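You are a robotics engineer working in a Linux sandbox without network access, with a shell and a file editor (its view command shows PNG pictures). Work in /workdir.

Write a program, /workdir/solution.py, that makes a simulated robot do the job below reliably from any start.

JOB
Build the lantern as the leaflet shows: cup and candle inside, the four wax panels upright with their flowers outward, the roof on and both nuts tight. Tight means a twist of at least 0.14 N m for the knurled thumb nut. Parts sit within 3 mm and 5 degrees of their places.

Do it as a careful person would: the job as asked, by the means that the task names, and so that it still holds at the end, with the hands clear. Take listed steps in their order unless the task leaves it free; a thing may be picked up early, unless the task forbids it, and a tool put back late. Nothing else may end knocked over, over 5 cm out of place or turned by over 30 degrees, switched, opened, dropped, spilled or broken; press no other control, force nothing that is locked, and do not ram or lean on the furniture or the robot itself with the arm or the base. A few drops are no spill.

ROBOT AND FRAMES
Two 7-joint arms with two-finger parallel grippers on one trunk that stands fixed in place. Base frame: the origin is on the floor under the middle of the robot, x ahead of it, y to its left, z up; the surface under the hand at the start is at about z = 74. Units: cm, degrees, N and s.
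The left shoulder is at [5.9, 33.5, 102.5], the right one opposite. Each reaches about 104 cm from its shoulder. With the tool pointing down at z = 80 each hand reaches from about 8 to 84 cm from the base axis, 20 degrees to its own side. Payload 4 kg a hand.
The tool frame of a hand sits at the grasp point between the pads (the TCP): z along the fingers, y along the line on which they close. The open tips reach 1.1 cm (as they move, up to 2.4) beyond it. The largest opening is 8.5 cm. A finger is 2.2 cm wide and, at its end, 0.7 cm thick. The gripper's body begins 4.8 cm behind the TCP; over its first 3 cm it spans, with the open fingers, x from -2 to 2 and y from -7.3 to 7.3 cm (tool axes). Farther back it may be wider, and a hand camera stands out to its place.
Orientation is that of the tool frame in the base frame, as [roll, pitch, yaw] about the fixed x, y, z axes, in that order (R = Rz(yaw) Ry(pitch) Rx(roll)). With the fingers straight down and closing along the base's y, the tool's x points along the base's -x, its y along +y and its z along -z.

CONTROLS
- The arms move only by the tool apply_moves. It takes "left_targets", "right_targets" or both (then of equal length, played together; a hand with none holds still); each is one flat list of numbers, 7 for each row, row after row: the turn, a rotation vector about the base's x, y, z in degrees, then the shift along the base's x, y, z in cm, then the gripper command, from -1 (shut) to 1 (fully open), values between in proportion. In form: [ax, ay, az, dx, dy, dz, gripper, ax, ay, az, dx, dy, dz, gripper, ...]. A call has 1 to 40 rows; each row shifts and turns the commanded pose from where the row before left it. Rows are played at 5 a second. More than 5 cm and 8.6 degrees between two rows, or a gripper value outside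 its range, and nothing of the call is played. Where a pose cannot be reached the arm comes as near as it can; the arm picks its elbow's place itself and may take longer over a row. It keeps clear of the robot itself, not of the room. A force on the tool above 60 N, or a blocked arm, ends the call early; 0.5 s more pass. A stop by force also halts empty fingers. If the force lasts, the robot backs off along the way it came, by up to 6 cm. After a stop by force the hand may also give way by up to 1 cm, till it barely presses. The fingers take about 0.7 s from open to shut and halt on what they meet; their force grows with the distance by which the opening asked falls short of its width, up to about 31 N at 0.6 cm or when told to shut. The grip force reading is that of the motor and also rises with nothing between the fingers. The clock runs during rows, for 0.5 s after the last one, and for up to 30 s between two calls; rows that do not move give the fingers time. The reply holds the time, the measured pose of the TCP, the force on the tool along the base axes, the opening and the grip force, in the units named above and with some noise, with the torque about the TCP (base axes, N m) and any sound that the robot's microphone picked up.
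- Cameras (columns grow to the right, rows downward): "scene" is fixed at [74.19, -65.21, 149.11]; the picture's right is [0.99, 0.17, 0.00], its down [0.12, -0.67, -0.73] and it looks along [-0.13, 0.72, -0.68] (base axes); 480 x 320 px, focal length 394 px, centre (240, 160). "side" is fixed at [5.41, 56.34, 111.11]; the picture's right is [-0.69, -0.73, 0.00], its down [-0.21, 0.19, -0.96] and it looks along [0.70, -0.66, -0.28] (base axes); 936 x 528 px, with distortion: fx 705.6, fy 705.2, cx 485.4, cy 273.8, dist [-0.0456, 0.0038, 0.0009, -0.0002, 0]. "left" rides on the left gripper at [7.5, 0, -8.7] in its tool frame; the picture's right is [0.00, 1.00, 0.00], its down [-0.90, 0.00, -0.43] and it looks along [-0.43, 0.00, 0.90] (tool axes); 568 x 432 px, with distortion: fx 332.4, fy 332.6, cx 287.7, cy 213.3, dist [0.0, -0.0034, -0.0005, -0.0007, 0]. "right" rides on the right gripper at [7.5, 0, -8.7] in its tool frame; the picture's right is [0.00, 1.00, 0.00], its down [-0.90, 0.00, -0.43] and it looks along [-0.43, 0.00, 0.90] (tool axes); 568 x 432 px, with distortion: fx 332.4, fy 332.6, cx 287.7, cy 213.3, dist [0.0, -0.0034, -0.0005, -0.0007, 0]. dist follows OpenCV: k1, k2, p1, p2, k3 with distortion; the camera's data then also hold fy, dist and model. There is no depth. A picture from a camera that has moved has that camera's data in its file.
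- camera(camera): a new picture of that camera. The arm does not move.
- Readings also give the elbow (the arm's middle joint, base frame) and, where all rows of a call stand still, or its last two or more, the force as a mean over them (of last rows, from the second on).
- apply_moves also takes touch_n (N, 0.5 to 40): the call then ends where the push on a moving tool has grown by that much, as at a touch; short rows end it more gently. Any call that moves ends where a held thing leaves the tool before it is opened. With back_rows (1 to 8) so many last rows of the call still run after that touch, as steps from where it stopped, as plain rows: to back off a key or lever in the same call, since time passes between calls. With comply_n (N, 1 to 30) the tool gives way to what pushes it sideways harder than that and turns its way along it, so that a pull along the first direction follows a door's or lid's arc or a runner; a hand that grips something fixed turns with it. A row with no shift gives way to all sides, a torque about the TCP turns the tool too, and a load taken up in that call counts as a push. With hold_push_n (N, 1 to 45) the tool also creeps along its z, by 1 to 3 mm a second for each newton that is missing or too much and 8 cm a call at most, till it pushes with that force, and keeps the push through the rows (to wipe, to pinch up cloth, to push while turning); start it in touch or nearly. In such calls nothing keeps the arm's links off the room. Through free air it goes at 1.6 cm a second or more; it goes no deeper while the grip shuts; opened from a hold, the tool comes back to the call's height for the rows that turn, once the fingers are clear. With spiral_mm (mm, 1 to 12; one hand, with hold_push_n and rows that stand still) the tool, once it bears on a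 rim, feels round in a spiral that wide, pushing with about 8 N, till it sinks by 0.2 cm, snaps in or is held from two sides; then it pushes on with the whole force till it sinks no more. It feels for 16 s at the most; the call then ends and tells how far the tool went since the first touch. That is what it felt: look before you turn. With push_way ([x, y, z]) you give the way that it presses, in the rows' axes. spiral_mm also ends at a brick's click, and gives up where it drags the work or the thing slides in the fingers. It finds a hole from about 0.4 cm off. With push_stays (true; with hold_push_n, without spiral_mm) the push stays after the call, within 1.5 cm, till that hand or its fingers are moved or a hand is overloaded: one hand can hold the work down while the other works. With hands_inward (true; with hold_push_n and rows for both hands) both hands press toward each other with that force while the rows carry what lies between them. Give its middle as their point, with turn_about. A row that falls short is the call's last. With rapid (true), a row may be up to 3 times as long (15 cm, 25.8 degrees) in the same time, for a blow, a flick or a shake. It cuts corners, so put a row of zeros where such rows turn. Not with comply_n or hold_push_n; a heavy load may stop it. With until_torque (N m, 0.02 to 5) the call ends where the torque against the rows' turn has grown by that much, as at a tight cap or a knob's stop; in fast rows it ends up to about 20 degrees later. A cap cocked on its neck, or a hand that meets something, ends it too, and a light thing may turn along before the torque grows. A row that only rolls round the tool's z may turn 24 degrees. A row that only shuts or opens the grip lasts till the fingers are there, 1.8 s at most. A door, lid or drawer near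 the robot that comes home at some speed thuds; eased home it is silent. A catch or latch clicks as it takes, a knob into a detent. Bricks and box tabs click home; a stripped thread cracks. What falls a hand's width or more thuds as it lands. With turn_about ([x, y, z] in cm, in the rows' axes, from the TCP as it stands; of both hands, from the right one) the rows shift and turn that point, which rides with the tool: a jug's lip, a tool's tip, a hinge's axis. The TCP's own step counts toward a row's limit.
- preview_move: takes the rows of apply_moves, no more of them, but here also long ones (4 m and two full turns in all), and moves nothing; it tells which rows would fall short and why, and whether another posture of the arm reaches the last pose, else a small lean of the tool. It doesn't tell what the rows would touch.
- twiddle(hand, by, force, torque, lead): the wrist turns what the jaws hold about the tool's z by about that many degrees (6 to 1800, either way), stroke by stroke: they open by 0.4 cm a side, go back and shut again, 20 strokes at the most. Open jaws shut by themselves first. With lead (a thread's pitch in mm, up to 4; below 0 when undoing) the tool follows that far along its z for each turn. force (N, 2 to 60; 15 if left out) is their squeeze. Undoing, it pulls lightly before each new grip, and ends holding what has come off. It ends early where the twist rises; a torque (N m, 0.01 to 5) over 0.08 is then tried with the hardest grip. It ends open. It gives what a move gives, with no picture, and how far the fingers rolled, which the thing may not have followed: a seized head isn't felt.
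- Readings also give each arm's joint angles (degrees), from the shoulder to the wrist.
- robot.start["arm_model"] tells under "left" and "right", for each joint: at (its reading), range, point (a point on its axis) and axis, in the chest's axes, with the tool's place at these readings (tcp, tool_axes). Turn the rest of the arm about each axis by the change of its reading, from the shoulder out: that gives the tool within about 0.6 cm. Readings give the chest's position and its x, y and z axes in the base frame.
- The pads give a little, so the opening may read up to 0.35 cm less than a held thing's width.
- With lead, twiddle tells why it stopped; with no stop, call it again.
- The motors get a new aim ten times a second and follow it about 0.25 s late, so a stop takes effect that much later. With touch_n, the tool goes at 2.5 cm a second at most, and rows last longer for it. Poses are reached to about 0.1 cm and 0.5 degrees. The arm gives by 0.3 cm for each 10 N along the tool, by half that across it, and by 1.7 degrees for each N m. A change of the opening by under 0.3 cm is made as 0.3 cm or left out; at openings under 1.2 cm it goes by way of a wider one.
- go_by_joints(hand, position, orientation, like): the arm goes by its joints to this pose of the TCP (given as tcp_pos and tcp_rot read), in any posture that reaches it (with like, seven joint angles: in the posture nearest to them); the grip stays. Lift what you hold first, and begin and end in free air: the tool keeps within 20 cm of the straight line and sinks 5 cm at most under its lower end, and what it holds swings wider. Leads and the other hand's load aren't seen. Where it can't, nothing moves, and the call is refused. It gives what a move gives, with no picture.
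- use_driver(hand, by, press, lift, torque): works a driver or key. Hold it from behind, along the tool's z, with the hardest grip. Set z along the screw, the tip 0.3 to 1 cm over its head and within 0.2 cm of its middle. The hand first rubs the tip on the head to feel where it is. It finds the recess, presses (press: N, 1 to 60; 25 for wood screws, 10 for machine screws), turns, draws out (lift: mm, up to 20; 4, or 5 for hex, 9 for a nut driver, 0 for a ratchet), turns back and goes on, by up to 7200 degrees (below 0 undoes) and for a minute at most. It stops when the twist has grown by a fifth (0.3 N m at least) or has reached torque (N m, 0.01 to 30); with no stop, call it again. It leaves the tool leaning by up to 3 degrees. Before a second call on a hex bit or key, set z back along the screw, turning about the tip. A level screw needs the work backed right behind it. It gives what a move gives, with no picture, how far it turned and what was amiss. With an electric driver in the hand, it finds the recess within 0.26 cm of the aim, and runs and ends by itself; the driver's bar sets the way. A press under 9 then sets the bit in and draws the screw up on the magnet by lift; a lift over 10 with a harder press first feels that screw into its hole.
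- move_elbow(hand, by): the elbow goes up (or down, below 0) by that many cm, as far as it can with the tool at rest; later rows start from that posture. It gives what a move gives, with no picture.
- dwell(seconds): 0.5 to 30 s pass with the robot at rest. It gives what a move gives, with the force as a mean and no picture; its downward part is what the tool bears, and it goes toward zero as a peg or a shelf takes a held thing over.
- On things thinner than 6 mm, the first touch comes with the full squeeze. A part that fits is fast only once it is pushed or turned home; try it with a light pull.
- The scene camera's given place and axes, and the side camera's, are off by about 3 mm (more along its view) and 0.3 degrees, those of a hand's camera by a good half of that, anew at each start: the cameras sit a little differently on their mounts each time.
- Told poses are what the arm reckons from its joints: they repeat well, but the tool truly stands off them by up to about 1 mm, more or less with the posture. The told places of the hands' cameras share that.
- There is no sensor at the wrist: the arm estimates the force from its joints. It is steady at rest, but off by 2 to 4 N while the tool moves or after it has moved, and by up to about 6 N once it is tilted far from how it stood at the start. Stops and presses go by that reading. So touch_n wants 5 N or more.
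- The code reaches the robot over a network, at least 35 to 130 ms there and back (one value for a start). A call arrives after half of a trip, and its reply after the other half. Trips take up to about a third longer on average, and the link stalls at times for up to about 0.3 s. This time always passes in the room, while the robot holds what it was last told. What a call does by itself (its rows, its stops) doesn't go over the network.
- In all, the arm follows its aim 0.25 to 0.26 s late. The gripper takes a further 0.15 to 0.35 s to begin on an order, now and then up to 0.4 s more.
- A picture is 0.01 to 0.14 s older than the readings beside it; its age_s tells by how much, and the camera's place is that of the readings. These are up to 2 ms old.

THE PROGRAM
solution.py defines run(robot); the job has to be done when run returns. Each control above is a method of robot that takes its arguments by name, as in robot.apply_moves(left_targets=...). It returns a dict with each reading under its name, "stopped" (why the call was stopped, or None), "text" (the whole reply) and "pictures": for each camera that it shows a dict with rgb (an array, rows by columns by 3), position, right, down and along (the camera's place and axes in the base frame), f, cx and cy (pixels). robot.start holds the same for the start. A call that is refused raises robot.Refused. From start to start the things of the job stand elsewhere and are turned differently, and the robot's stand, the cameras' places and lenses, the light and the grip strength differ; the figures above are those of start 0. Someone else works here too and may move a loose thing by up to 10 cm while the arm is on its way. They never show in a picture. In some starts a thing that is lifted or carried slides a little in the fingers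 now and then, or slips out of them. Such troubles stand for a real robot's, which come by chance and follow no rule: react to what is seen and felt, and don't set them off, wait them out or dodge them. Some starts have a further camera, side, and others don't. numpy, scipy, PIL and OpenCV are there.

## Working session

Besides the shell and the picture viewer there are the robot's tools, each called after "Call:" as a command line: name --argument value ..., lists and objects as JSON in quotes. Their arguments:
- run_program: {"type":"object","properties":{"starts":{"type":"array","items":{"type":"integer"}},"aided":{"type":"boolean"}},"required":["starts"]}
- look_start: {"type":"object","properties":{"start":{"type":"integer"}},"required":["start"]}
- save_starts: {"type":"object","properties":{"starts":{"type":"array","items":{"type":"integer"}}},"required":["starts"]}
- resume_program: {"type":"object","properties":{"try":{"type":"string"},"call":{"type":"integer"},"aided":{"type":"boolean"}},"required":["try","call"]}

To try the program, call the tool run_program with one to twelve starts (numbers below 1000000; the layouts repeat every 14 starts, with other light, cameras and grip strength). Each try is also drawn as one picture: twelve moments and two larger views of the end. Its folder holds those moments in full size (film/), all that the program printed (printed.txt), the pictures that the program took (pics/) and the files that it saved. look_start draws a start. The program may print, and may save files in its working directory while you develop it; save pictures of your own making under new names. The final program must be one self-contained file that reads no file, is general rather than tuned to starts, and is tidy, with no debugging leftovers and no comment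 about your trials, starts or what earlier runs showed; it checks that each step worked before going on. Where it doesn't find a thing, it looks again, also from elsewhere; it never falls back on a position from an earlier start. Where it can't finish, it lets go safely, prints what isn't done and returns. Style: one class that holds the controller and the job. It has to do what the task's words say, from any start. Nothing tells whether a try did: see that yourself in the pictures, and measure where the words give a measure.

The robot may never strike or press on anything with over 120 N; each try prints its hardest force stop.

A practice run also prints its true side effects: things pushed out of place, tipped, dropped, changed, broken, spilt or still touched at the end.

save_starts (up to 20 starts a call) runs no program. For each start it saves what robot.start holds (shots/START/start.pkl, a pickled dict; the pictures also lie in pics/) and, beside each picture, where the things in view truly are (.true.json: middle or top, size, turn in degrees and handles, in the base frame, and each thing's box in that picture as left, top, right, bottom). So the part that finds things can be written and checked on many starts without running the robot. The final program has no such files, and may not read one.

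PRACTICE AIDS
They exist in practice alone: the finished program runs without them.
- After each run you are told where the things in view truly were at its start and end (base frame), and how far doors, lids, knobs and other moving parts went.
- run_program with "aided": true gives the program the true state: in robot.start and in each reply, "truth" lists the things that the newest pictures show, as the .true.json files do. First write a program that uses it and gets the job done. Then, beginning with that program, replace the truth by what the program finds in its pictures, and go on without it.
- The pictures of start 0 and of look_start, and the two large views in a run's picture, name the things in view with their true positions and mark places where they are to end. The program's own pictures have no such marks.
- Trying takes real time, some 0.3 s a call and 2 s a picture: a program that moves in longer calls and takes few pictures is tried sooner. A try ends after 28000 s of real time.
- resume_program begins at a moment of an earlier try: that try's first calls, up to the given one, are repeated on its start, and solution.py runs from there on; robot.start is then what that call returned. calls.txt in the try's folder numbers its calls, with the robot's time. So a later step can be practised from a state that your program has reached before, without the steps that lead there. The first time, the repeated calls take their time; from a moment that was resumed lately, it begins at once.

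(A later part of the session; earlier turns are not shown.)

View /tmp/all_scene.png

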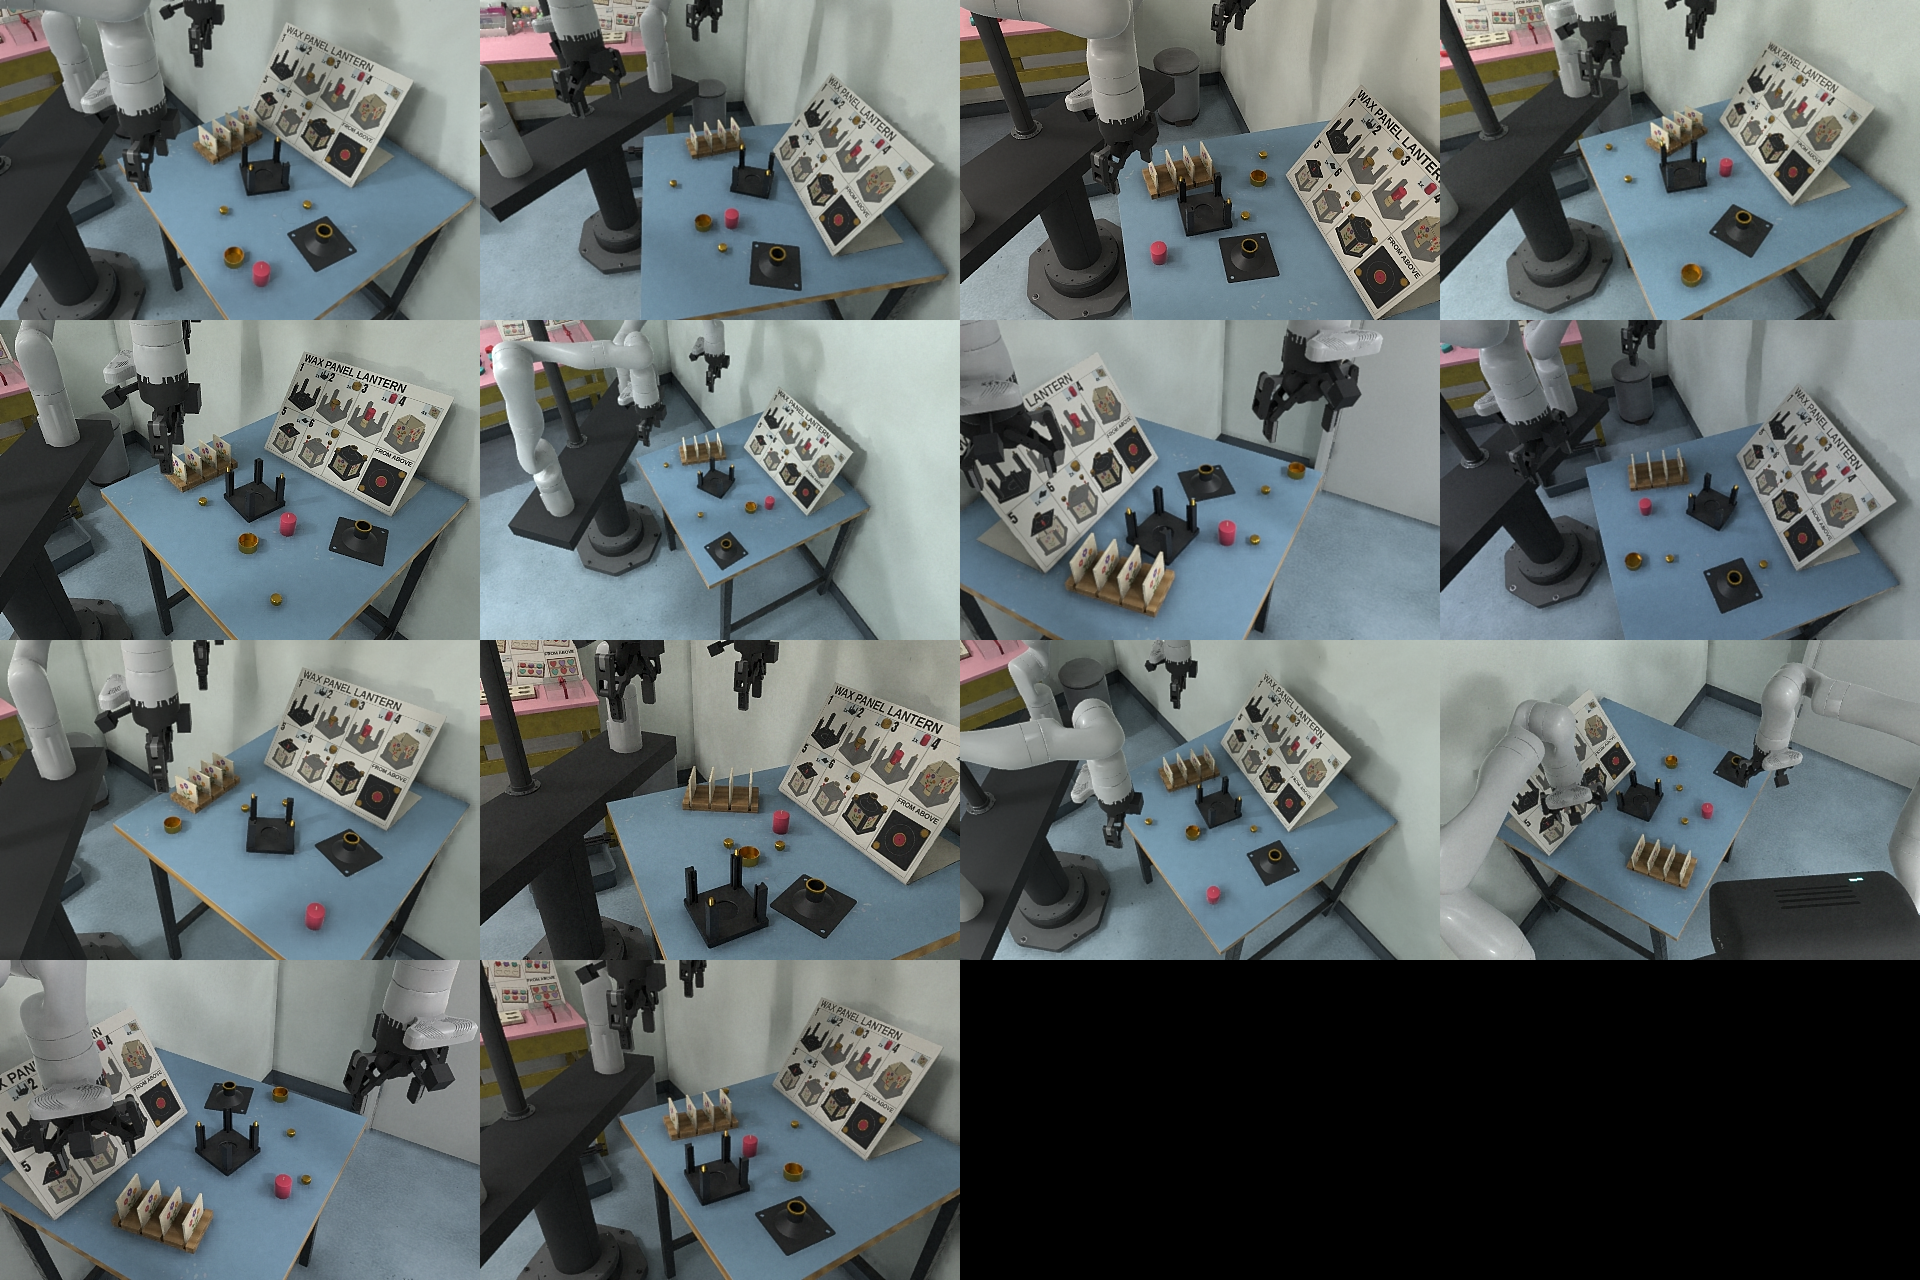

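```bash
cd /workdir; mkdir -p dev; cat > dev/exp_base.py <<'E'
import numpy as np, pickle, time, cv2
from scipy.spatial.transform import Rotation as Rot
CAM_POS=np.array([7.5,0,-8.7])
CAM_R=np.array([[0,1,0],[-0.9026,0,-0.4305],[-0.4305,0,0.9026]]).T
def unit(v):
    v=np.array(v,float); return v/np.linalg.norm(v)
def down(yaw):
    return Rot.from_euler('xyz',[180,0,180+yaw],degrees=True).as_matrix()
class X:
    def __init__(s,robot):
        s.r=robot; s.last=robot.start; s.grip={'left':1.0,'right':1.0}; s.log=[]
    def pose(s,h):
        return np.array(s.last[h+'_tcp_pos']),Rot.from_euler('xyz',s.last[h+'_tcp_rot'],degrees=True).as_matrix()
    def rows(s,h,p,R,step=4.5,astep=8,g=None):
        p0,R0=s.pose(h)
        if R is None: R=R0
        rv=Rot.from_matrix(R@R0.T).as_rotvec(degrees=True); d=np.array(p)-p0
        n=max(1,int(np.ceil(max(np.linalg.norm(d)/step,np.linalg.norm(rv)/astep))))
        if g is not None: s.grip[h]=g
        return [list(rv/n)+list(d/n)+[s.grip[h]] for _ in range(n)]
    def play(s,h,rows,**kw):
        for i in range(0,len(rows),40):
            s.last=s.r.apply_moves(**{h+'_targets':[float(x) for r in rows[i:i+40] for x in r]},**kw)
            if s.last['stopped']: print('STOP',s.last['stopped']); break
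        return s.last
    def move(s,h,p,R=None,step=4.5,astep=8,g=None,**kw):
        r=s.play(h,s.rows(h,p,R,step,astep,g),**kw)
        print(h,'->',np.round(p,2),'at',r[h+'_tcp_pos'],r[h+'_tcp_rot'],'F',r[h+'_wrist_force'],'J',r[h+'_joint angles'],'t',r['clock'])
        return r
    def joints(s,h,p,R,like=None):
        kw={} if like is None else {'like':like}
        s.last=s.r.go_by_joints(hand=h,position=[float(x) for x in p],orientation=[float(x) for x in Rot.from_matrix(R).as_euler('xyz',degrees=True)],**kw)
        r=s.last
        print(h,'J->',np.round(p,2),'at',r[h+'_tcp_pos'],r[h+'_tcp_rot'],'J',r[h+'_joint angles'],'t',r['clock'])
    def snap(s,c,name=''):
        r=s.r.camera(camera=c); s.log.append((name,r)); return r
    def cam_pose(s,eye,target,right_hint):
        a=unit(np.array(target)-np.array(eye)); r=unit(np.array(right_hint)-a*np.dot(right_hint,a)); d=np.cross(a,r)
        R=np.array([r,d,a]).T@CAM_R.T
        return np.array(eye)-R@CAM_POS,R
    def save(s,n='log.pkl'):
        pickle.dump(s.log,open(n,'wb'))
E
cat dev/exp_base.py > solution.py; cat >> solution.py <<'E'
def run(robot):
    x=X(robot)
    T={t['name']:t for t in robot.start['truth']} if isinstance(robot.start['truth'],list) else None
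    print(type(robot.start['truth']), str(robot.start['truth'])[:300])
    L=np.array([80.9,29.8,87.3]); a=np.radians(-40); u=np.array([np.cos(a),np.sin(a),0]); n=np.array([np.sin(a),-np.cos(a),0])
    nn=unit(n*0.8+np.array([0,0,0.6]))
    up=np.cross(nn,u)
    r=x.move('left',[50,21,108],down(0))
    print(r['text']); print(r.keys(), r['pictures'].keys())
    for name,tg,d in [('leaf',L,36),('leafA',L-u*10+up*7,24),('leafB',L+u*10+up*7,24),('leafC',L+u*10-up*6,26),('leafD',L-u*10-up*6,26)]:
        p,R=x.cam_pose(tg+nn*d,tg,-u)
        x.move('left',p,R)
        x.snap('left',name)
    x.move('left',[45,30,108],down(0))
    F=np.array([67.8,8.7,78])
    for name,p,yaw in [('f1',[66,8.7,92],0),('f2',[62,8.7,88],0),('f3',[68,8.7,88],0),('f4',[66,5,89],45)]:
        x.move('right',[p[0],p[1],95],down(yaw))
        x.move('right',p,down(yaw)); x.snap('right',name)
    x.move('right',[66,5,95],down(0))
    for name,p,yaw in [('roof',[81,-9.5,86],0),('nut',[59.7,-4.6,80],0),('cup',[64.6,-17.5,83],0)]:
        x.move('right',[p[0],p[1],92],down(yaw))
        x.move('right',p,down(yaw)); x.snap('right',name)
        x.move('right',[p[0],p[1],92],down(yaw))
    x.save()
E
```

```text
(no output)
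```

Call:
run_program --starts '[0]' --aided true

```text
start 0: the program ran to its end; ended at 42 s after 37 calls; force stops 0; side effects: none; picture: runs/002_start0/film.png
truly, at the start (base frame, cm): lantern frame middle [67.8, 8.7, 79.0], turned -160.0 degrees; candle cup middle [64.6, -17.5, 75.1], turned 61.0 degrees; votive candle middle [71.1, -21.2, 76.7], turned -114.0 degrees; flower wax panel middle [51.1, 16.0, 78.2], turned -40.0 degrees; flower wax panel middle [54.1, 19.6, 78.2], turned -40.0 degrees; flower wax panel middle [57.2, 23.3, 78.2], turned -40.0 degrees; flower wax panel middle [60.3, 27.0, 78.2], turned -40.0 degrees; lantern roof middle [83.4, -9.5, 76.3], turned -53.0 degrees; knurled thumb nut middle [59.7, -4.6, 74.8], turned 74.0 degrees; knurled thumb nut middle [79.6, 0.6, 74.8], turned -45.0 degrees; slotted panel block middle [55.7, 21.5, 75.0], turned -40.0 degrees; lantern leaflet middle [80.9, 29.8, 87.3], turned -40.0 degrees
truly, at the end (base frame, cm): lantern frame middle [67.8, 8.7, 79.0], turned -160.0 degrees; candle cup middle [64.6, -17.5, 75.1], turned 61.0 degrees; votive candle middle [71.1, -21.2, 76.7], turned -114.0 degrees; flower wax panel middle [51.1, 16.0, 78.2], turned -40.0 degrees; flower wax panel middle [54.1, 19.6, 78.2], turned -40.0 degrees; flower wax panel middle [57.2, 23.3, 78.2], turned -40.0 degrees; flower wax panel middle [60.3, 27.0, 78.2], turned -40.0 degrees; lantern roof middle [83.4, -9.5, 76.3], turned -53.0 degrees; knurled thumb nut middle [59.7, -4.6, 74.8], turned 74.0 degrees; knurled thumb nut middle [79.6, 0.6, 74.8], turned -45.0 degrees; slotted panel block middle [55.7, 21.5, 75.0], turned -40.0 degrees; lantern leaflet middle [80.9, 29.8, 87.3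], turned -40.0 degrees
3.2, 71.0, -32.7, 1.1, 32.5, 108.0, 146.2] t 17.2
right -> [66.   8.7 92. ] at [64.24, 5.73, 95.09] [179.8, 0.6, -180.0] F [-2.3, -0.6, 1.1] J [33.4, 71.3, -32.6, 1.4, 32.5, 106.9, 145.9] t 18.0
right -> [62.   8.7 95. ] at [61.9, 8.7, 94.92] [179.9, 0.1, -180.0] F [0.8, -0.9, 0.8] J [36.3, 71.3, -32.4, 1.8, 32.1, 107.0, 142.7] t 19.1
right -> [62.   8.7 88. ] at [62.06, 8.71, 88.06] [180.0, -0.4, -180.0] F [0.9, -1.2, 1.1] J [31.1, 69.0, -33.6, 22.9, 30.8, 91.8, 136.5] t 20.6
right -> [68.   8.7 95. ] at [63.86, 8.55, 90.24] [179.8, 0.3, 179.9] F [-0.7, -1.7, 0.6] J [35.1, 74.8, -32.0, 2.6, 31.6, 102.6, 143.4] t 21.9
right -> [68.   8.7 88. ] at [64.15, 8.47, 90.04] [179.7, 0.4, -180.0] F [0.2, -1.6, 0.7] J [35.2, 75.5, -31.9, 1.1, 31.7, 102.9, 144.1] t 22.7
right -> [66  5 95] at [64.66, 7.26, 91.62] [179.5, 0.7, -165.1] F [1.2, -0.2, 1.7] J [34.1, 74.1, -31.8, 1.5, 31.4, 103.8, 159.9] t 24.0
right -> [66  5 89] at [65.45, 5.72, 89.86] [-180.0, 0.4, -145.2] F [0.6, -0.1, 1.0] J [29.1, 75.0, -72.6, 10.9, 70.2, 101.2, 175.1] t 26.0
right -> [66  5 95] at [65.61, 5.25, 92.41] [179.6, 0.6, -162.6] F [2.3, -0.1, 0.4] J [32.6, 74.3, -73.4, 1.5, 72.9, 104.7, 163.3] t 28.0
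right -> [81.  -9.5 92. ] at [66.31, 4.36, 92.31] [179.6, 0.7, -163.7] F [1.3, -1.9, 1.5] J [31.8, 74.4, -73.2, 1.2, 72.8, 104.5, 163.3] t 29.3
right -> [81.  -9.5 86. ] at [67.65, 2.85, 91.61] [179.6, 1.1, -165.4] F [-0.3, 0.2, -0.1] J [30.3, 74.9, -72.9, 1.2, 72.5, 103.6, 163.2] t 30.6
right -> [81.  -9.5 92. ] at [68.31, 1.93, 91.6] [179.5, 1.2, -166.3] F [0.3, -1.0, 0.9] J [29.4, 75.0, -72.8, 1.2, 72.4, 103.4, 163.1] t 31.8
right -> [59.7 -4.6 92. ] at [59.71, -4.63, 92.02] [180.0, 0.5, -179.9] F [0.2, -1.3, -0.5] J [3.1, 65.7, -78.8, 58.6, 64.0, 93.4, 120.0] t 33.7
right -> [59.7 -4.6 80. ] at [59.71, -4.61, 79.97] [-180.0, -0.3, -180.0] F [0.0, 0.3, 1.4] J [1.7, 74.6, -74.6, 65.8, 69.2, 82.9, 115.9] t 34.9
right -> [59.7 -4.6 92. ] at [59.82, -4.61, 91.94] [-179.8, 0.0, 180.0] F [0.8, -2.1, -0.1] J [3.6, 66.1, -78.8, 57.3, 64.1, 94.2, 120.5] t 37.0
right -> [ 64.6 -17.5  92. ] at [64.45, -17.42, 92.11] [180.0, -0.1, 179.9] F [1.0, 0.2, 0.2] J [-9.8, 66.0, -79.5, 58.3, 64.2, 94.3, 132.7] t 39.1
right -> [ 64.6 -17.5  83. ] at [64.62, -17.52, 83.01] [180.0, -0.1, 179.9] F [0.8, -0.8, -0.3] J [-11.5, 72.5, -76.4, 65.0, 68.3, 85.8, 129.3] t 40.3
right -> [ 64.6 -17.5  92. ] at [64.6, -17.53, 91.98] [179.8, 0.3, -179.6] F [2.2, 0.1, 0.7] J [-10.2, 66.2, -80.1, 58.7, 64.8, 94.0, 133.1] t 41.5
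```

```bash
cd /workdir/runs/002_start0; ls . pics film; cat printed.txt | head -40; cat calls.txt | head -20
```

```text
.:
calls.txt
film
film.png
log.pkl
pics
printed.txt
solution.py

film:
00_0s.png
01_7s.png
02_7s.png
03_14s.png
04_21s.png
05_21s.png
06_26s.png
07_26s.png
08_32s.png
09_37s.png
10_37s.png
11_42s.png

pics:
000_left.json
000_left.png
000_right.json
000_right.png
000_scene.json
000_scene.png
000_side.json
000_side.png
003_left.json
003_left.png
005_left.json
005_left.png
008_left.json
008_left.png
010_left.json
010_left.png
012_left.json
012_left.png
017_right.json
017_right.png
021_right.json
021_right.png
024_right.json
024_right.png
028_right.json
028_right.png
032_right.json
032_right.png
037_right.json
037_right.png
042_right.json
042_right.png
<class 'list'> [{'name': 'lantern frame', 'centre': [67.8, 8.7, 79.0], 'size': [11.4, 11.4, 10.0], 'yaw': -160.0, 'tilt': 0, 'foot_top_z': [74.0, 84.0]}, {'name': 'candle cup', 'centre': [64.6, -17.5, 75.1], 'size': [4.4, 4.4, 2.2], 'yaw': 61.0, 'tilt': 0, 'foot_top_z': [74.0, 76.2]}, {'name': 'votive candle', 'ce
left -> [ 50  21 108] at [49.99, 21.05, 108.06] [-179.9, 0.1, -180.0] F [-0.3, 0.0, -1.3] J [-14.0, 26.4, -48.0, 74.7, 19.3, 87.0, 148.3] t 1.1
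clock: 1.1
left_tcp_pos: [49.99, 21.05, 108.06]
left_tcp_rot: [-179.9, 0.1, -180.0]
left_wrist_force: [-0.3, 0.0, -1.3]
left_ft_torque: [-0.04, -0.01, 0.09]
left_gripper_width: 8.53
left_gripper_force: 0.2
left_joint angles: [-14.0, 26.4, -48.0, 74.7, 19.3, 87.0, 148.3]
left_elbow: [23.59, 38.2, 140.4]
right_tcp_pos: [50.95, -18.94, 101.4]
right_tcp_rot: [-179.9, 0.0, 180.0]
right_wrist_force: [0.7, 0.3, 0.1]
right_ft_torque: [-0.09, 0.12, 0.03]
right_gripper_width: 8.53
right_gripper_force: 0.1
right_joint angles: [-9.7, 30.1, -44.4, 81.2, 21.2, 77.2, 144.5]
right_elbow: [26.29, -37.19, 139.1]
left joints allow a turn about the tool's z of: [60.0, -350.0]
chest position: [-0.02, -0.0, 102.5]
chest axes: [[1.0, 0.0, 0.0], [0.0, 1.0, 0.0], [0.0, 0.0, 1.0]]
dict_keys(['stopped', 'text', 'clock', 'left_tcp_pos', 'left_tcp_rot', 'left_wrist_force', 'left_ft_torque', 'left_gripper_width', 'left_gripper_force', 'left_joint angles', 'left_elbow', 'right_tcp_pos', 'right_tcp_rot', 'right_wrist_force', 'right_ft_torque', 'right_gripper_width', 'right_gripper_force', 'right_joint angles', 'right_elbow', "left joints allow a turn about the tool's z of", 'chest position', 'chest axes', 'truth', 'pictures']) dict_keys([])
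left -> [ 69.25  15.92 104.67] at [69.24, 15.93, 104.68] [179.7, 27.7, -129.9] F [0.7, 0.1, -1.9] J [19.6, 46.5, -22.2, 45.0, 43.5, 88.6, 94.5] t 3.4
left -> [ 70.46  32.92 103.07] at [70.43, 32.91, 103.04] [-179.8, 27.3, -130.1] F [0.8, 0.5, -1.5] J [-0.1, 39.0, -23.0, 62.5, 41.3, 72.9, 103.4] t 4.8
left -> [ 85.78  20.06 103.07] at [80.46, 24.53, 103.05] [-179.7, 27.5, -130.0] F [0.6, 0.7, -1.6] J [16.3, 67.4, -18.4, 1.1, 43.5, 98.7, 120.1] t 7.3
left -> [79.74 12.86 93.87] at [79.66, 13.91, 94.56] [-179.7, 28.2, -130.0] F [0.6, 0.4, -1.9] J [25.0, 74.3, -14.3, 1.5, 41.5, 95.5, 109.5] t 9.3
left -> [64.42 25.72 93.87] at [64.33, 25.73, 93.89] [-179.8, 27.6, -130.1] F [1.4, 1.0, -2.9] J [10.9, 37.3, -15.9, 82.3, 42.5, 60.0, 85.6] t 12.0
left -> [ 45  30 108] at [45.01, 29.93, 107.98] [179.8, 0.1, 179.8] F [0.8, 1.3, -2.2] J [-26.6, 14.9, -40.8, 86.8, 9.9, 81.9, 165.6] t 14.3
right -> [66.   8.7 95. ] at [64.02, 5.28, 95.69] [179.9, 0.1, 180.0] F [1.3, -1.8, 0.2] J [33.2, 71.0, -32.7, 1.1, 32.5, 108.0, 146.2] t 17.2
right -> [66.   8.7 92. ] at [64.24, 5.73, 95.09] [179.8, 0.6, -180.0] F [-2.3, -0.6, 1.1] J [33.4, 71.3, -32.6, 1.4, 32.5, 106.9, 145.9] t 18.0
right -> [62.   8.7 95. ] at [61.9, 8.7, 94.92] [179.9, 0.1, -180.0] F [0.8, -0.9, 0.8] J [36.3, 71.3, -32.4, 1.8, 32.1, 107.0, 142.7] t 19.1
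right -> [62.   8.7 88. ] at [62.06, 8.71, 88.06] [180.0, -0.4, -180.0] F [0.9, -1.2, 1.1] J [31.1, 69.0, -33.6, 22.9, 30.8, 91.8, 136.5] t 20.6
right -> [68.   8.7 95. ] at [63.86, 8.55, 90.24] [179.8, 0.3, 179.9] F [-0.7, -1.7, 0.6] J [35.1, 74.8, -32.0, 2.6, 31.6, 102.6, 143.4] t 21.9
right -> [68.   8.7 88. ] at [64.15, 8.47, 90.04] [179.7, 0.4, -180.0] F [0.2, -1.6, 0.7] J [35.2, 75.5, -31.9, 1.1, 31.7, 102.9, 144.1] t 22.7
right -> [66  5 95] at [64.66, 7.26, 91.62] [179.5, 0.7, -165.1] F [1.2, -0.2, 1.7] J [34.1, 74.1, -31.8, 1.5, 31.4, 103.8, 159.9] t 24.0
right -> [66  5 89] at [65.45, 5.72, 89.86] [-180.0, 0.4, -145.2] F [0.6, -0.1, 1.0] J [29.1, 75.0, -72.6, 10.9, 70.2, 101.2, 175.1] t 26.0
right -> [66  5 95] at [65.61, 5.25, 92.41] [179.6, 0.6, -162.6] F [2.3, -0.1, 0.4] J [32.6, 74.3, -73.4, 1.5, 72.9, 104.7, 163.3] t 28.0
right -> [81.  -9.5 92. ] at [66.31, 4.36, 92.31] [179.6, 0.7, -163.7] F [1.3, -1.9, 1.5] J [31.8, 74.4, -73.2, 1.2, 72.8, 104.5, 163.3] t 29.3
right -> [81.  -9.5 86. ] at [67.65, 2.85, 91.61] [179.6, 1.1, -165.4] F [-0.3, 0.2, -0.1] J [30.3, 74.9, -72.9, 1.2, 72.5, 103.6, 163.2] t 30.6
1 1.1 s apply_moves
2 3.4 s apply_moves
3 3.4 s camera
4 4.8 s apply_moves
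5 4.9 s camera
6 7.3 s apply_moves
7 7.4 s camera
8 9.3 s apply_moves
9 9.4 s camera
10 12.0 s apply_moves
11 12.1 s camera
12 14.3 s apply_moves
13 17.2 s apply_moves
14 18.0 s apply_moves
15 18.1 s camera
16 19.1 s apply_moves
17 20.6 s apply_moves
18 20.6 s camera
19 21.9 s apply_moves
20 22.7 s apply_moves
```

View /workdir/runs/002_start0/film.png

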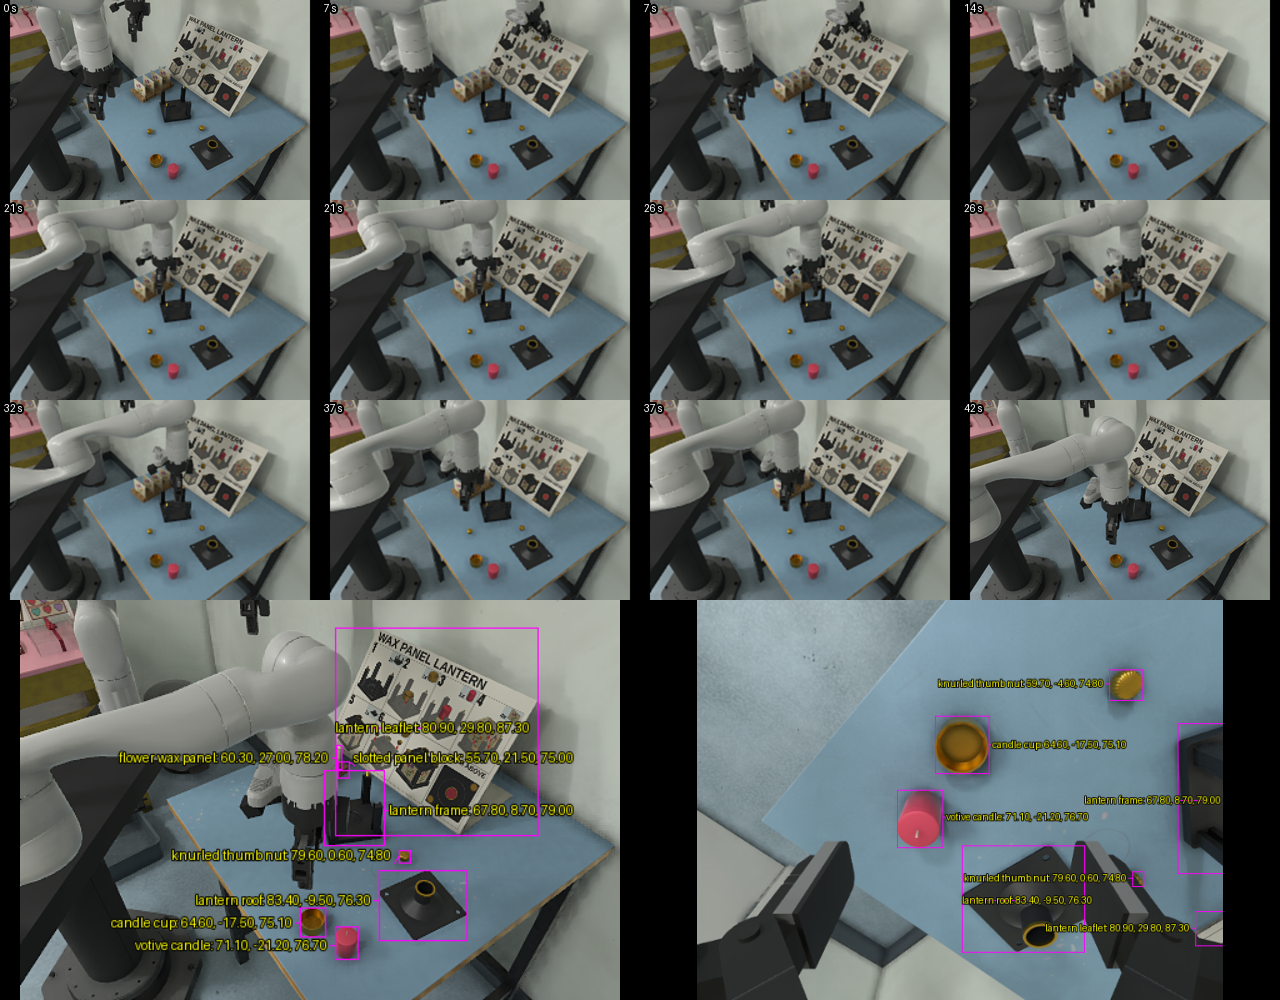

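```bash
cd /workdir/runs/002_start0; python3 -c "
from PIL import Image
ims=[Image.open(f'pics/{n}_left.png').rotate(180).resize((852,648),Image.LANCZOS) for n in ['003','005','008','010','012']]
W=Image.new('RGB',(852*2,648*2))
for i,m in enumerate(ims[1:]): W.paste(m,(852*(i%2),648*(i//2)))
W.save('/tmp/a.png'); ims[0].resize((1420,1080),Image.LANCZOS).save('/tmp/b.png')
ims=[Image.open(f'pics/{n}_right.png') for n in ['017','021','024','028','037','042']]
W=Image.new('RGB',(568*3,432*2))
for i,m in enumerate(ims): W.paste(m,(568*(i%3),432*(i//3)))
W.save('/tmp/c.png')"
```

```text
(no output)
```

View /tmp/b.png

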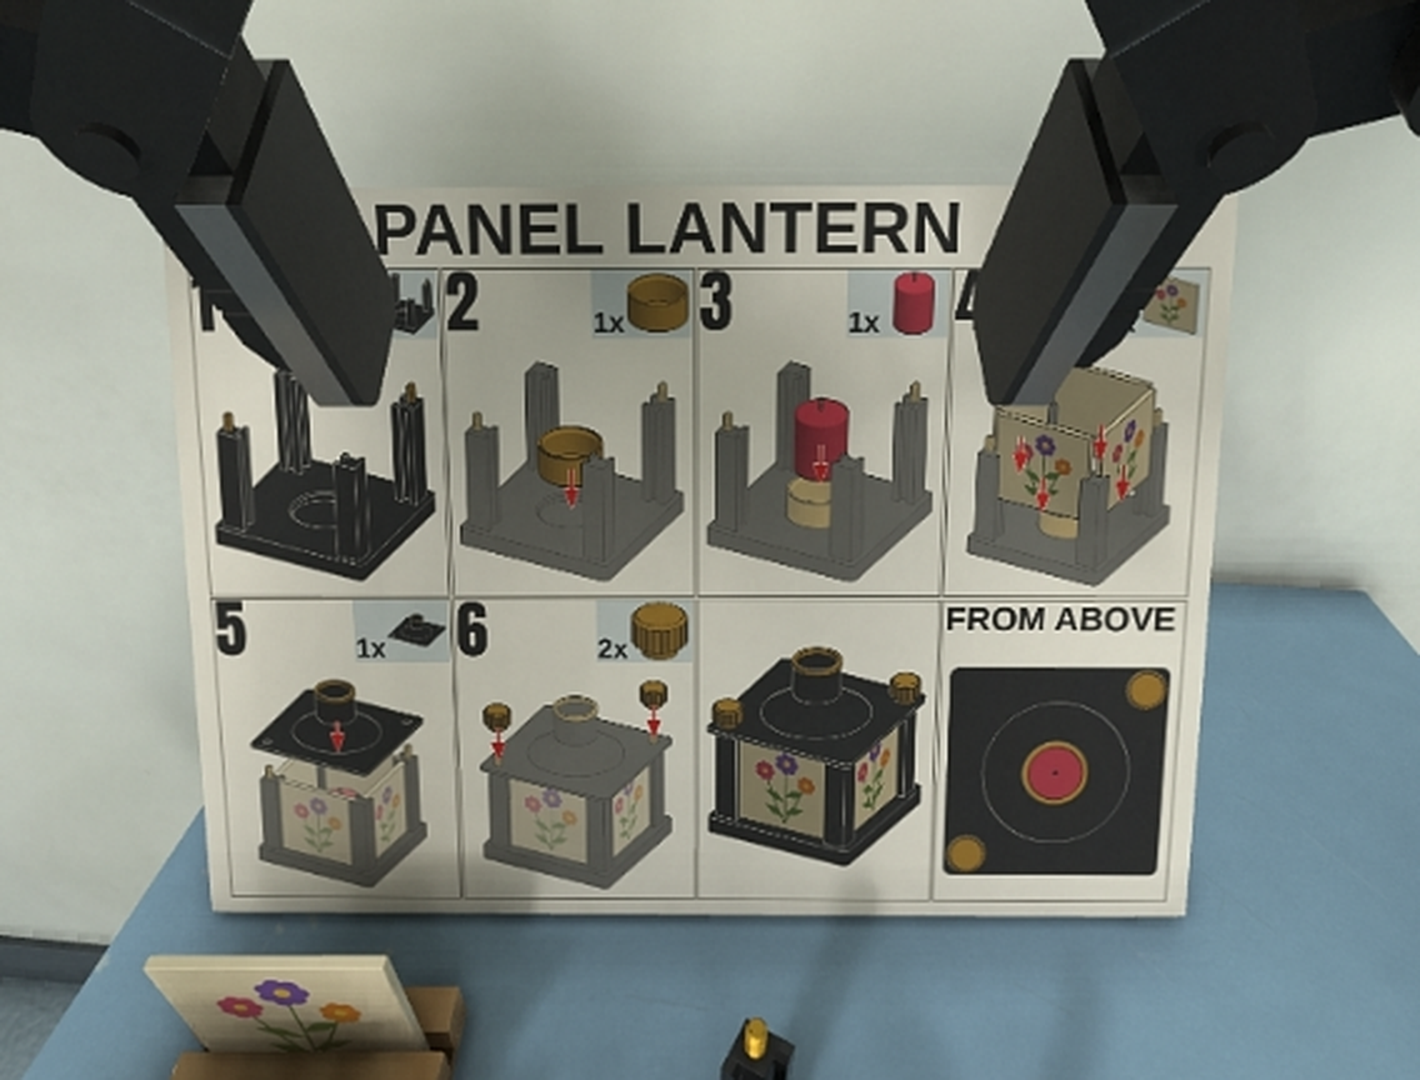

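View /tmp/a.png

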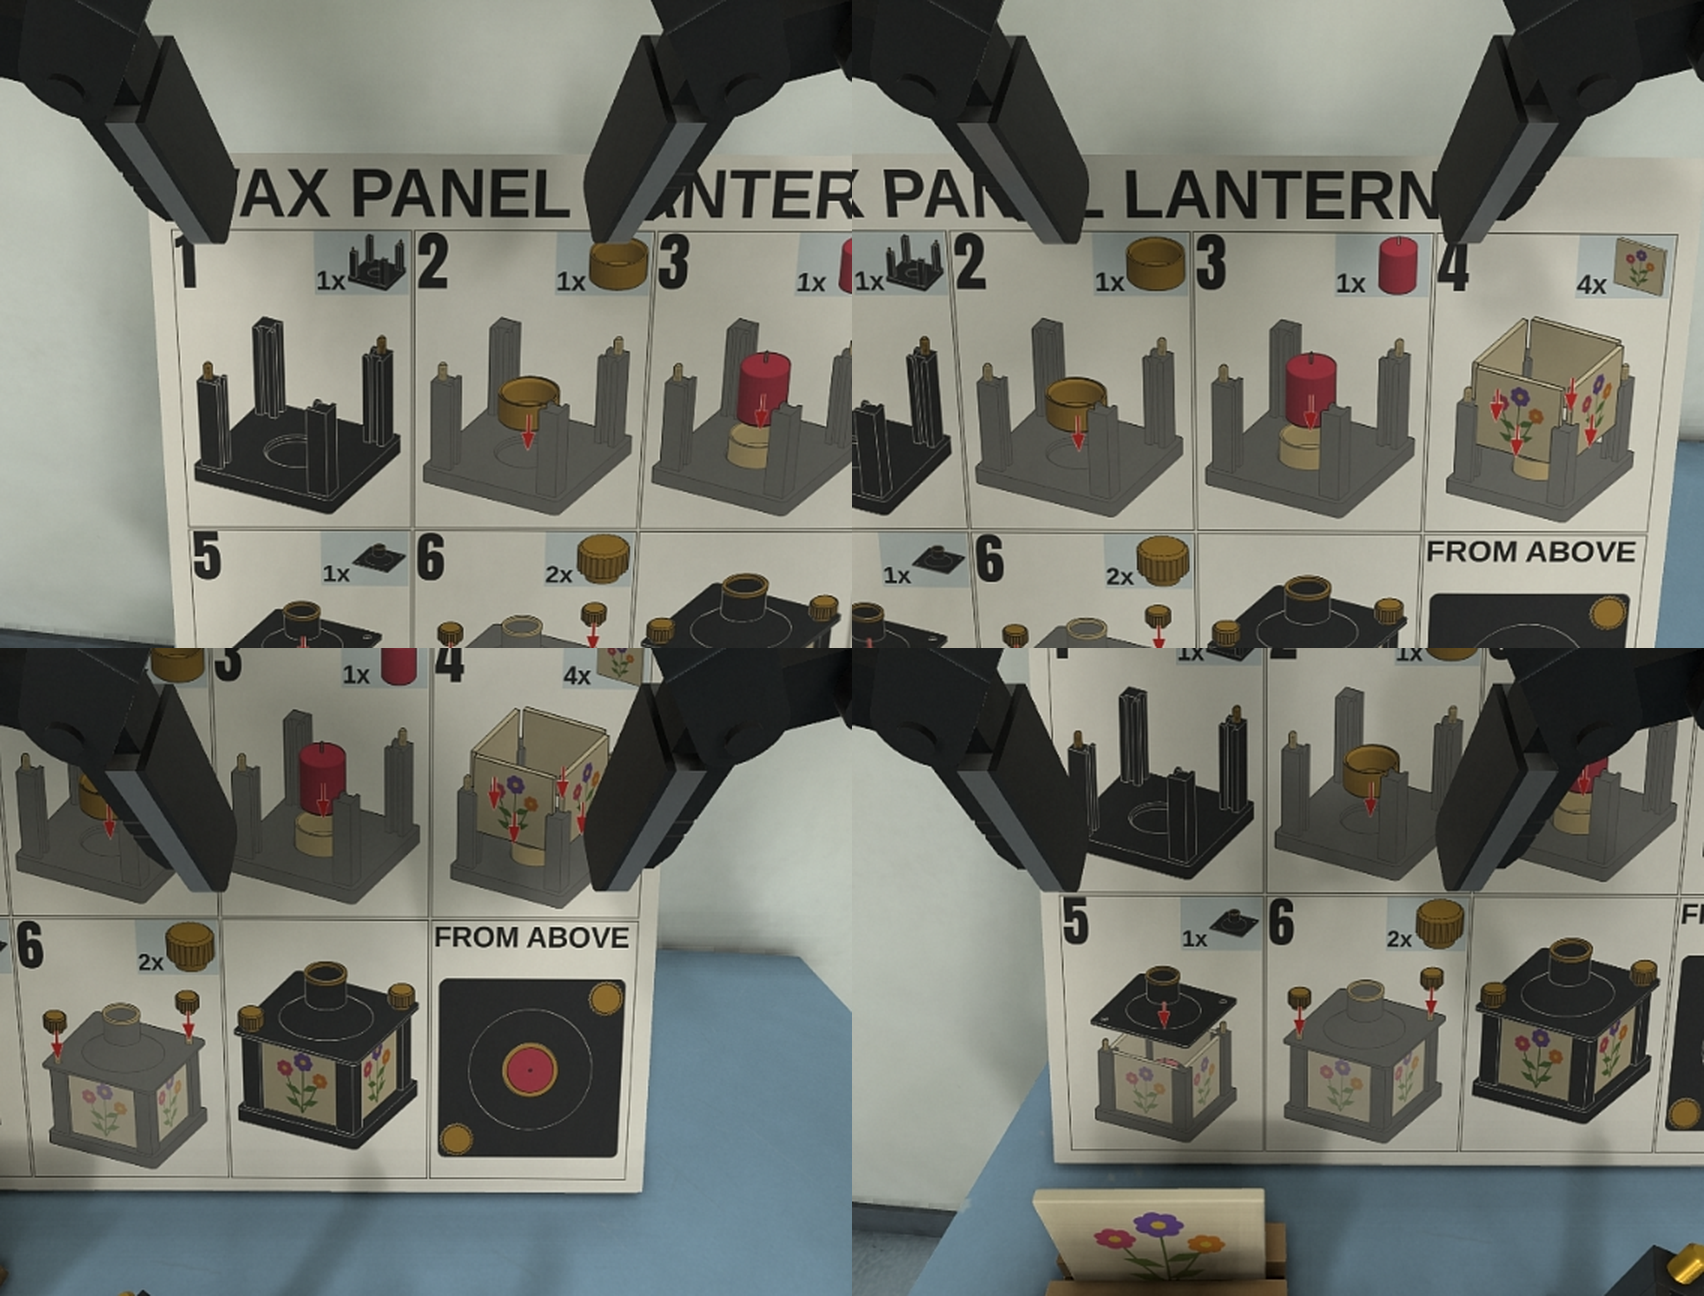

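View /tmp/c.png

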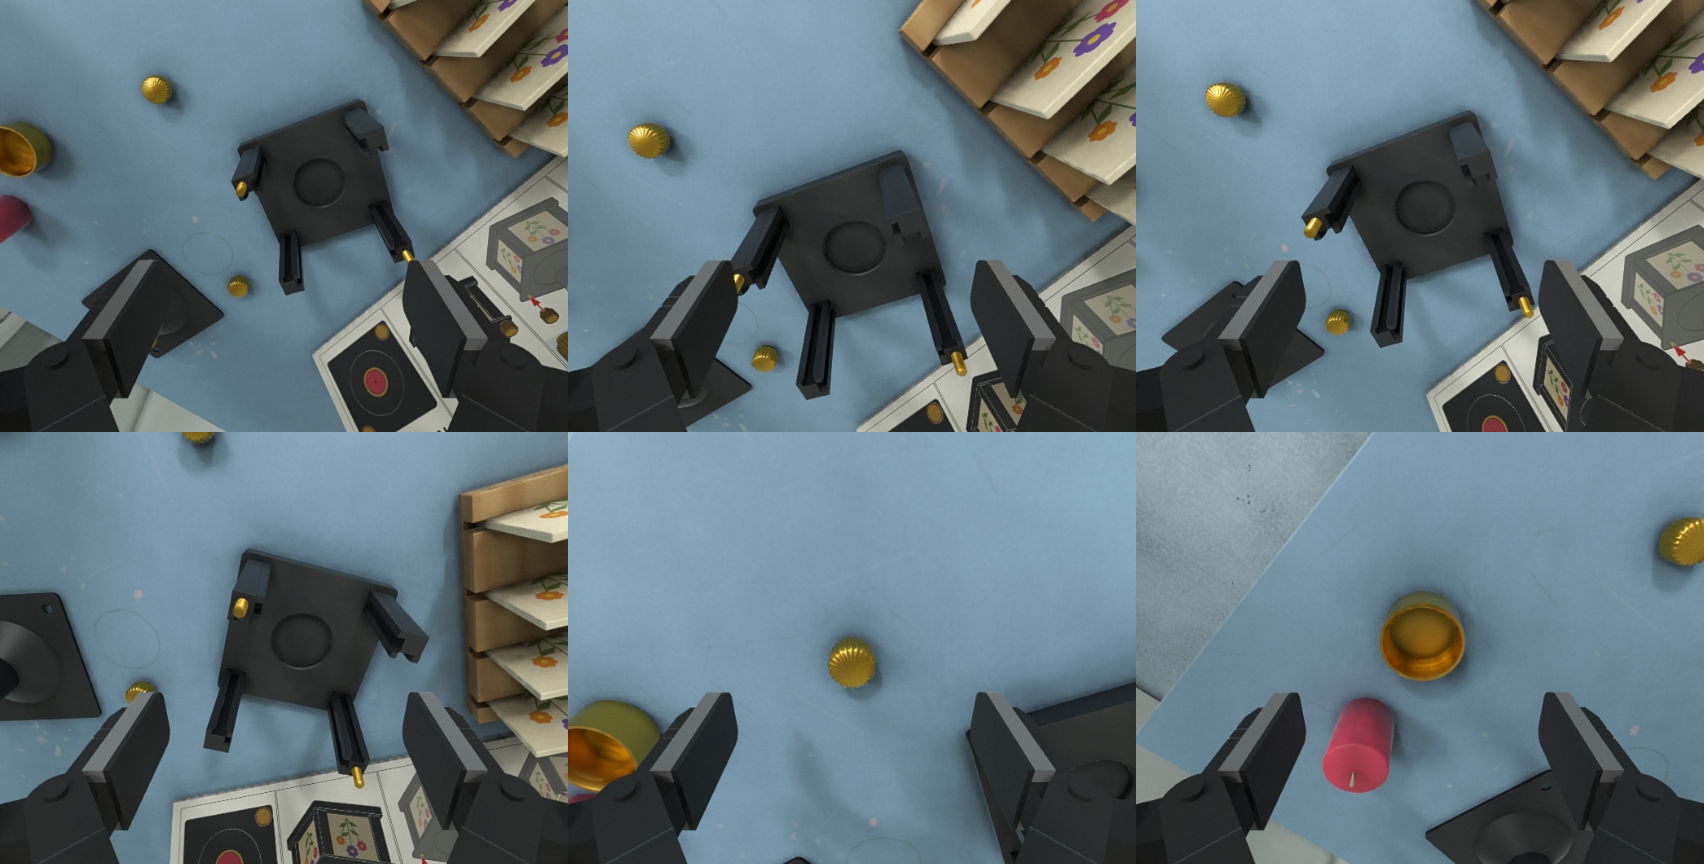

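```bash
cd /workdir
cat dev/exp_base.py > solution.py; cat >> solution.py <<'E'
def turn_to(x,h,p,yaw,cur):
    p0,R0=x.pose(h); d=np.array(p)-p0; a=yaw-cur
    n=max(1,int(np.ceil(max(np.linalg.norm(d)/4.5,abs(a)/8))))
    x.play(h,[[0,0,a/n]+list(d/n)+[x.grip[h]]]*n)
    x.move(h,p,down(yaw))
    return yaw
def run(robot):
    x=X(robot); h='right'
    F=np.array([58.8,-5.4,74]); fy=166
    x.move('left',[40,35,108],down(0))
    cur=turn_to(x,h,[50,-10,96],0,0)
    r=robot.preview_move(right_targets=[0,0,0,45,0,0,1]); print(r)
    r=robot.preview_move(right_targets=[0,0,100,0,0,0,1]); print(r)
    def e(a): return np.array([np.cos(np.radians(a)),np.sin(np.radians(a)),0])
    for yaw in [-14,-59,-104,-149,-194,-239,-284]:
        p=F+e(yaw)*1.0+[0,0,17]
        cur=turn_to(x,h,p,yaw,cur); x.snap(h,'frame')
        p=F+e(yaw)*(4.0 if (yaw+14)%90==0 else 1.0)+[0,0,12.2]
        x.move(h,p,down(yaw)); x.snap(h,'frame_low')
    cur=turn_to(x,h,F+[0,0,17],-59,cur)
    for yaw in [-59,-149]:
        p=F+e(yaw)*(6.6+6.5)+[0,0,14]
        cur=turn_to(x,h,p,yaw,cur); x.snap(h,'post')
        x.move(h,p-[0,0,5.5],down(yaw)); x.snap(h,'post_low')
        x.move(h,p-[0,0,5.5]-e(yaw)*2,down(yaw)); x.snap(h,'post_low')
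        x.move(h,p,down(yaw))
    cur=turn_to(x,h,F+[0,-15,18],0,cur)
    for eye,tg,rh in [([47,-24,88],F+[0,0,4],[-0.8,0.5,0]),([45,-14,90],F+[0,0,4],[-0.5,0.8,0])]:
        p,R=x.cam_pose(eye,tg,rh); print(p)
        x.move(h,p,R); x.snap(h,'frame_side')
    x.move(h,F+[0,-15,18],down(0)); cur=0
    Rf=np.array([70.9,-33.4,74])
    for yaw in [0,-83,-173,-263]:
        cur=turn_to(x,h,Rf+e(yaw)*1+[0,0,12],yaw,cur); x.snap(h,'roof')
        x.move(h,Rf+e(yaw)*2+[0,0,7],down(yaw)); x.snap(h,'roof_low')
    cur=turn_to(x,h,Rf+[0,0,14],0,cur)
    p,R=x.cam_pose([52,-33.4,86],Rf+[0,0,1],[0,1,0]); print(p); x.move(h,p+[0,0,0],R); x.snap(h,'roof_side')
    for nm,P,zz in [('cup',[74.8,-13.4,74],5),('nut',[57.7,-21.9,74],2.2)]:
        P=np.array(P)
        x.move(h,P+[0,0,14],down(0)); x.move(h,P+[0,0,zz],down(0)); x.snap(h,nm)
        x.move(h,P+[0,0,12],down(0))
    x.move(h,[57.7,-21.9,80],down(0),g=0); x.move(h,[57.7,-21.9,75.9],down(0)); 
    for g in [-0.3,-1,-1]:
        x.play(h,[[0,0,0,0,0,0,g]]); print(g,x.last['right_gripper_width'],x.last['right_gripper_force'],x.last['clock'])
    x.grip[h]=-1
    x.move(h,[57.7,-21.9,79],down(0)); x.snap(h,'nut_held');x.move(h,[57.7,-21.9,75.95],down(0)); x.play(h,[[0,0,0,0,0,0,1]]); x.grip[h]=1
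    x.move(h,[57.7,-21.9,92],down(0))
    x.move(h,[45,-25,100],down(0))
    h='left'; B=np.array([48.5,8.5,74]); cur=0
    for yaw,off,z in [(0,0,22),(28,0,14),(118,2,14),(208,0,14),(298,2,14)]:
        cur=turn_to(x,h,B+e(yaw)*off+[0,0,z],yaw,cur); x.snap(h,'block')
    x.save()
E
```

```text
(no output)
```

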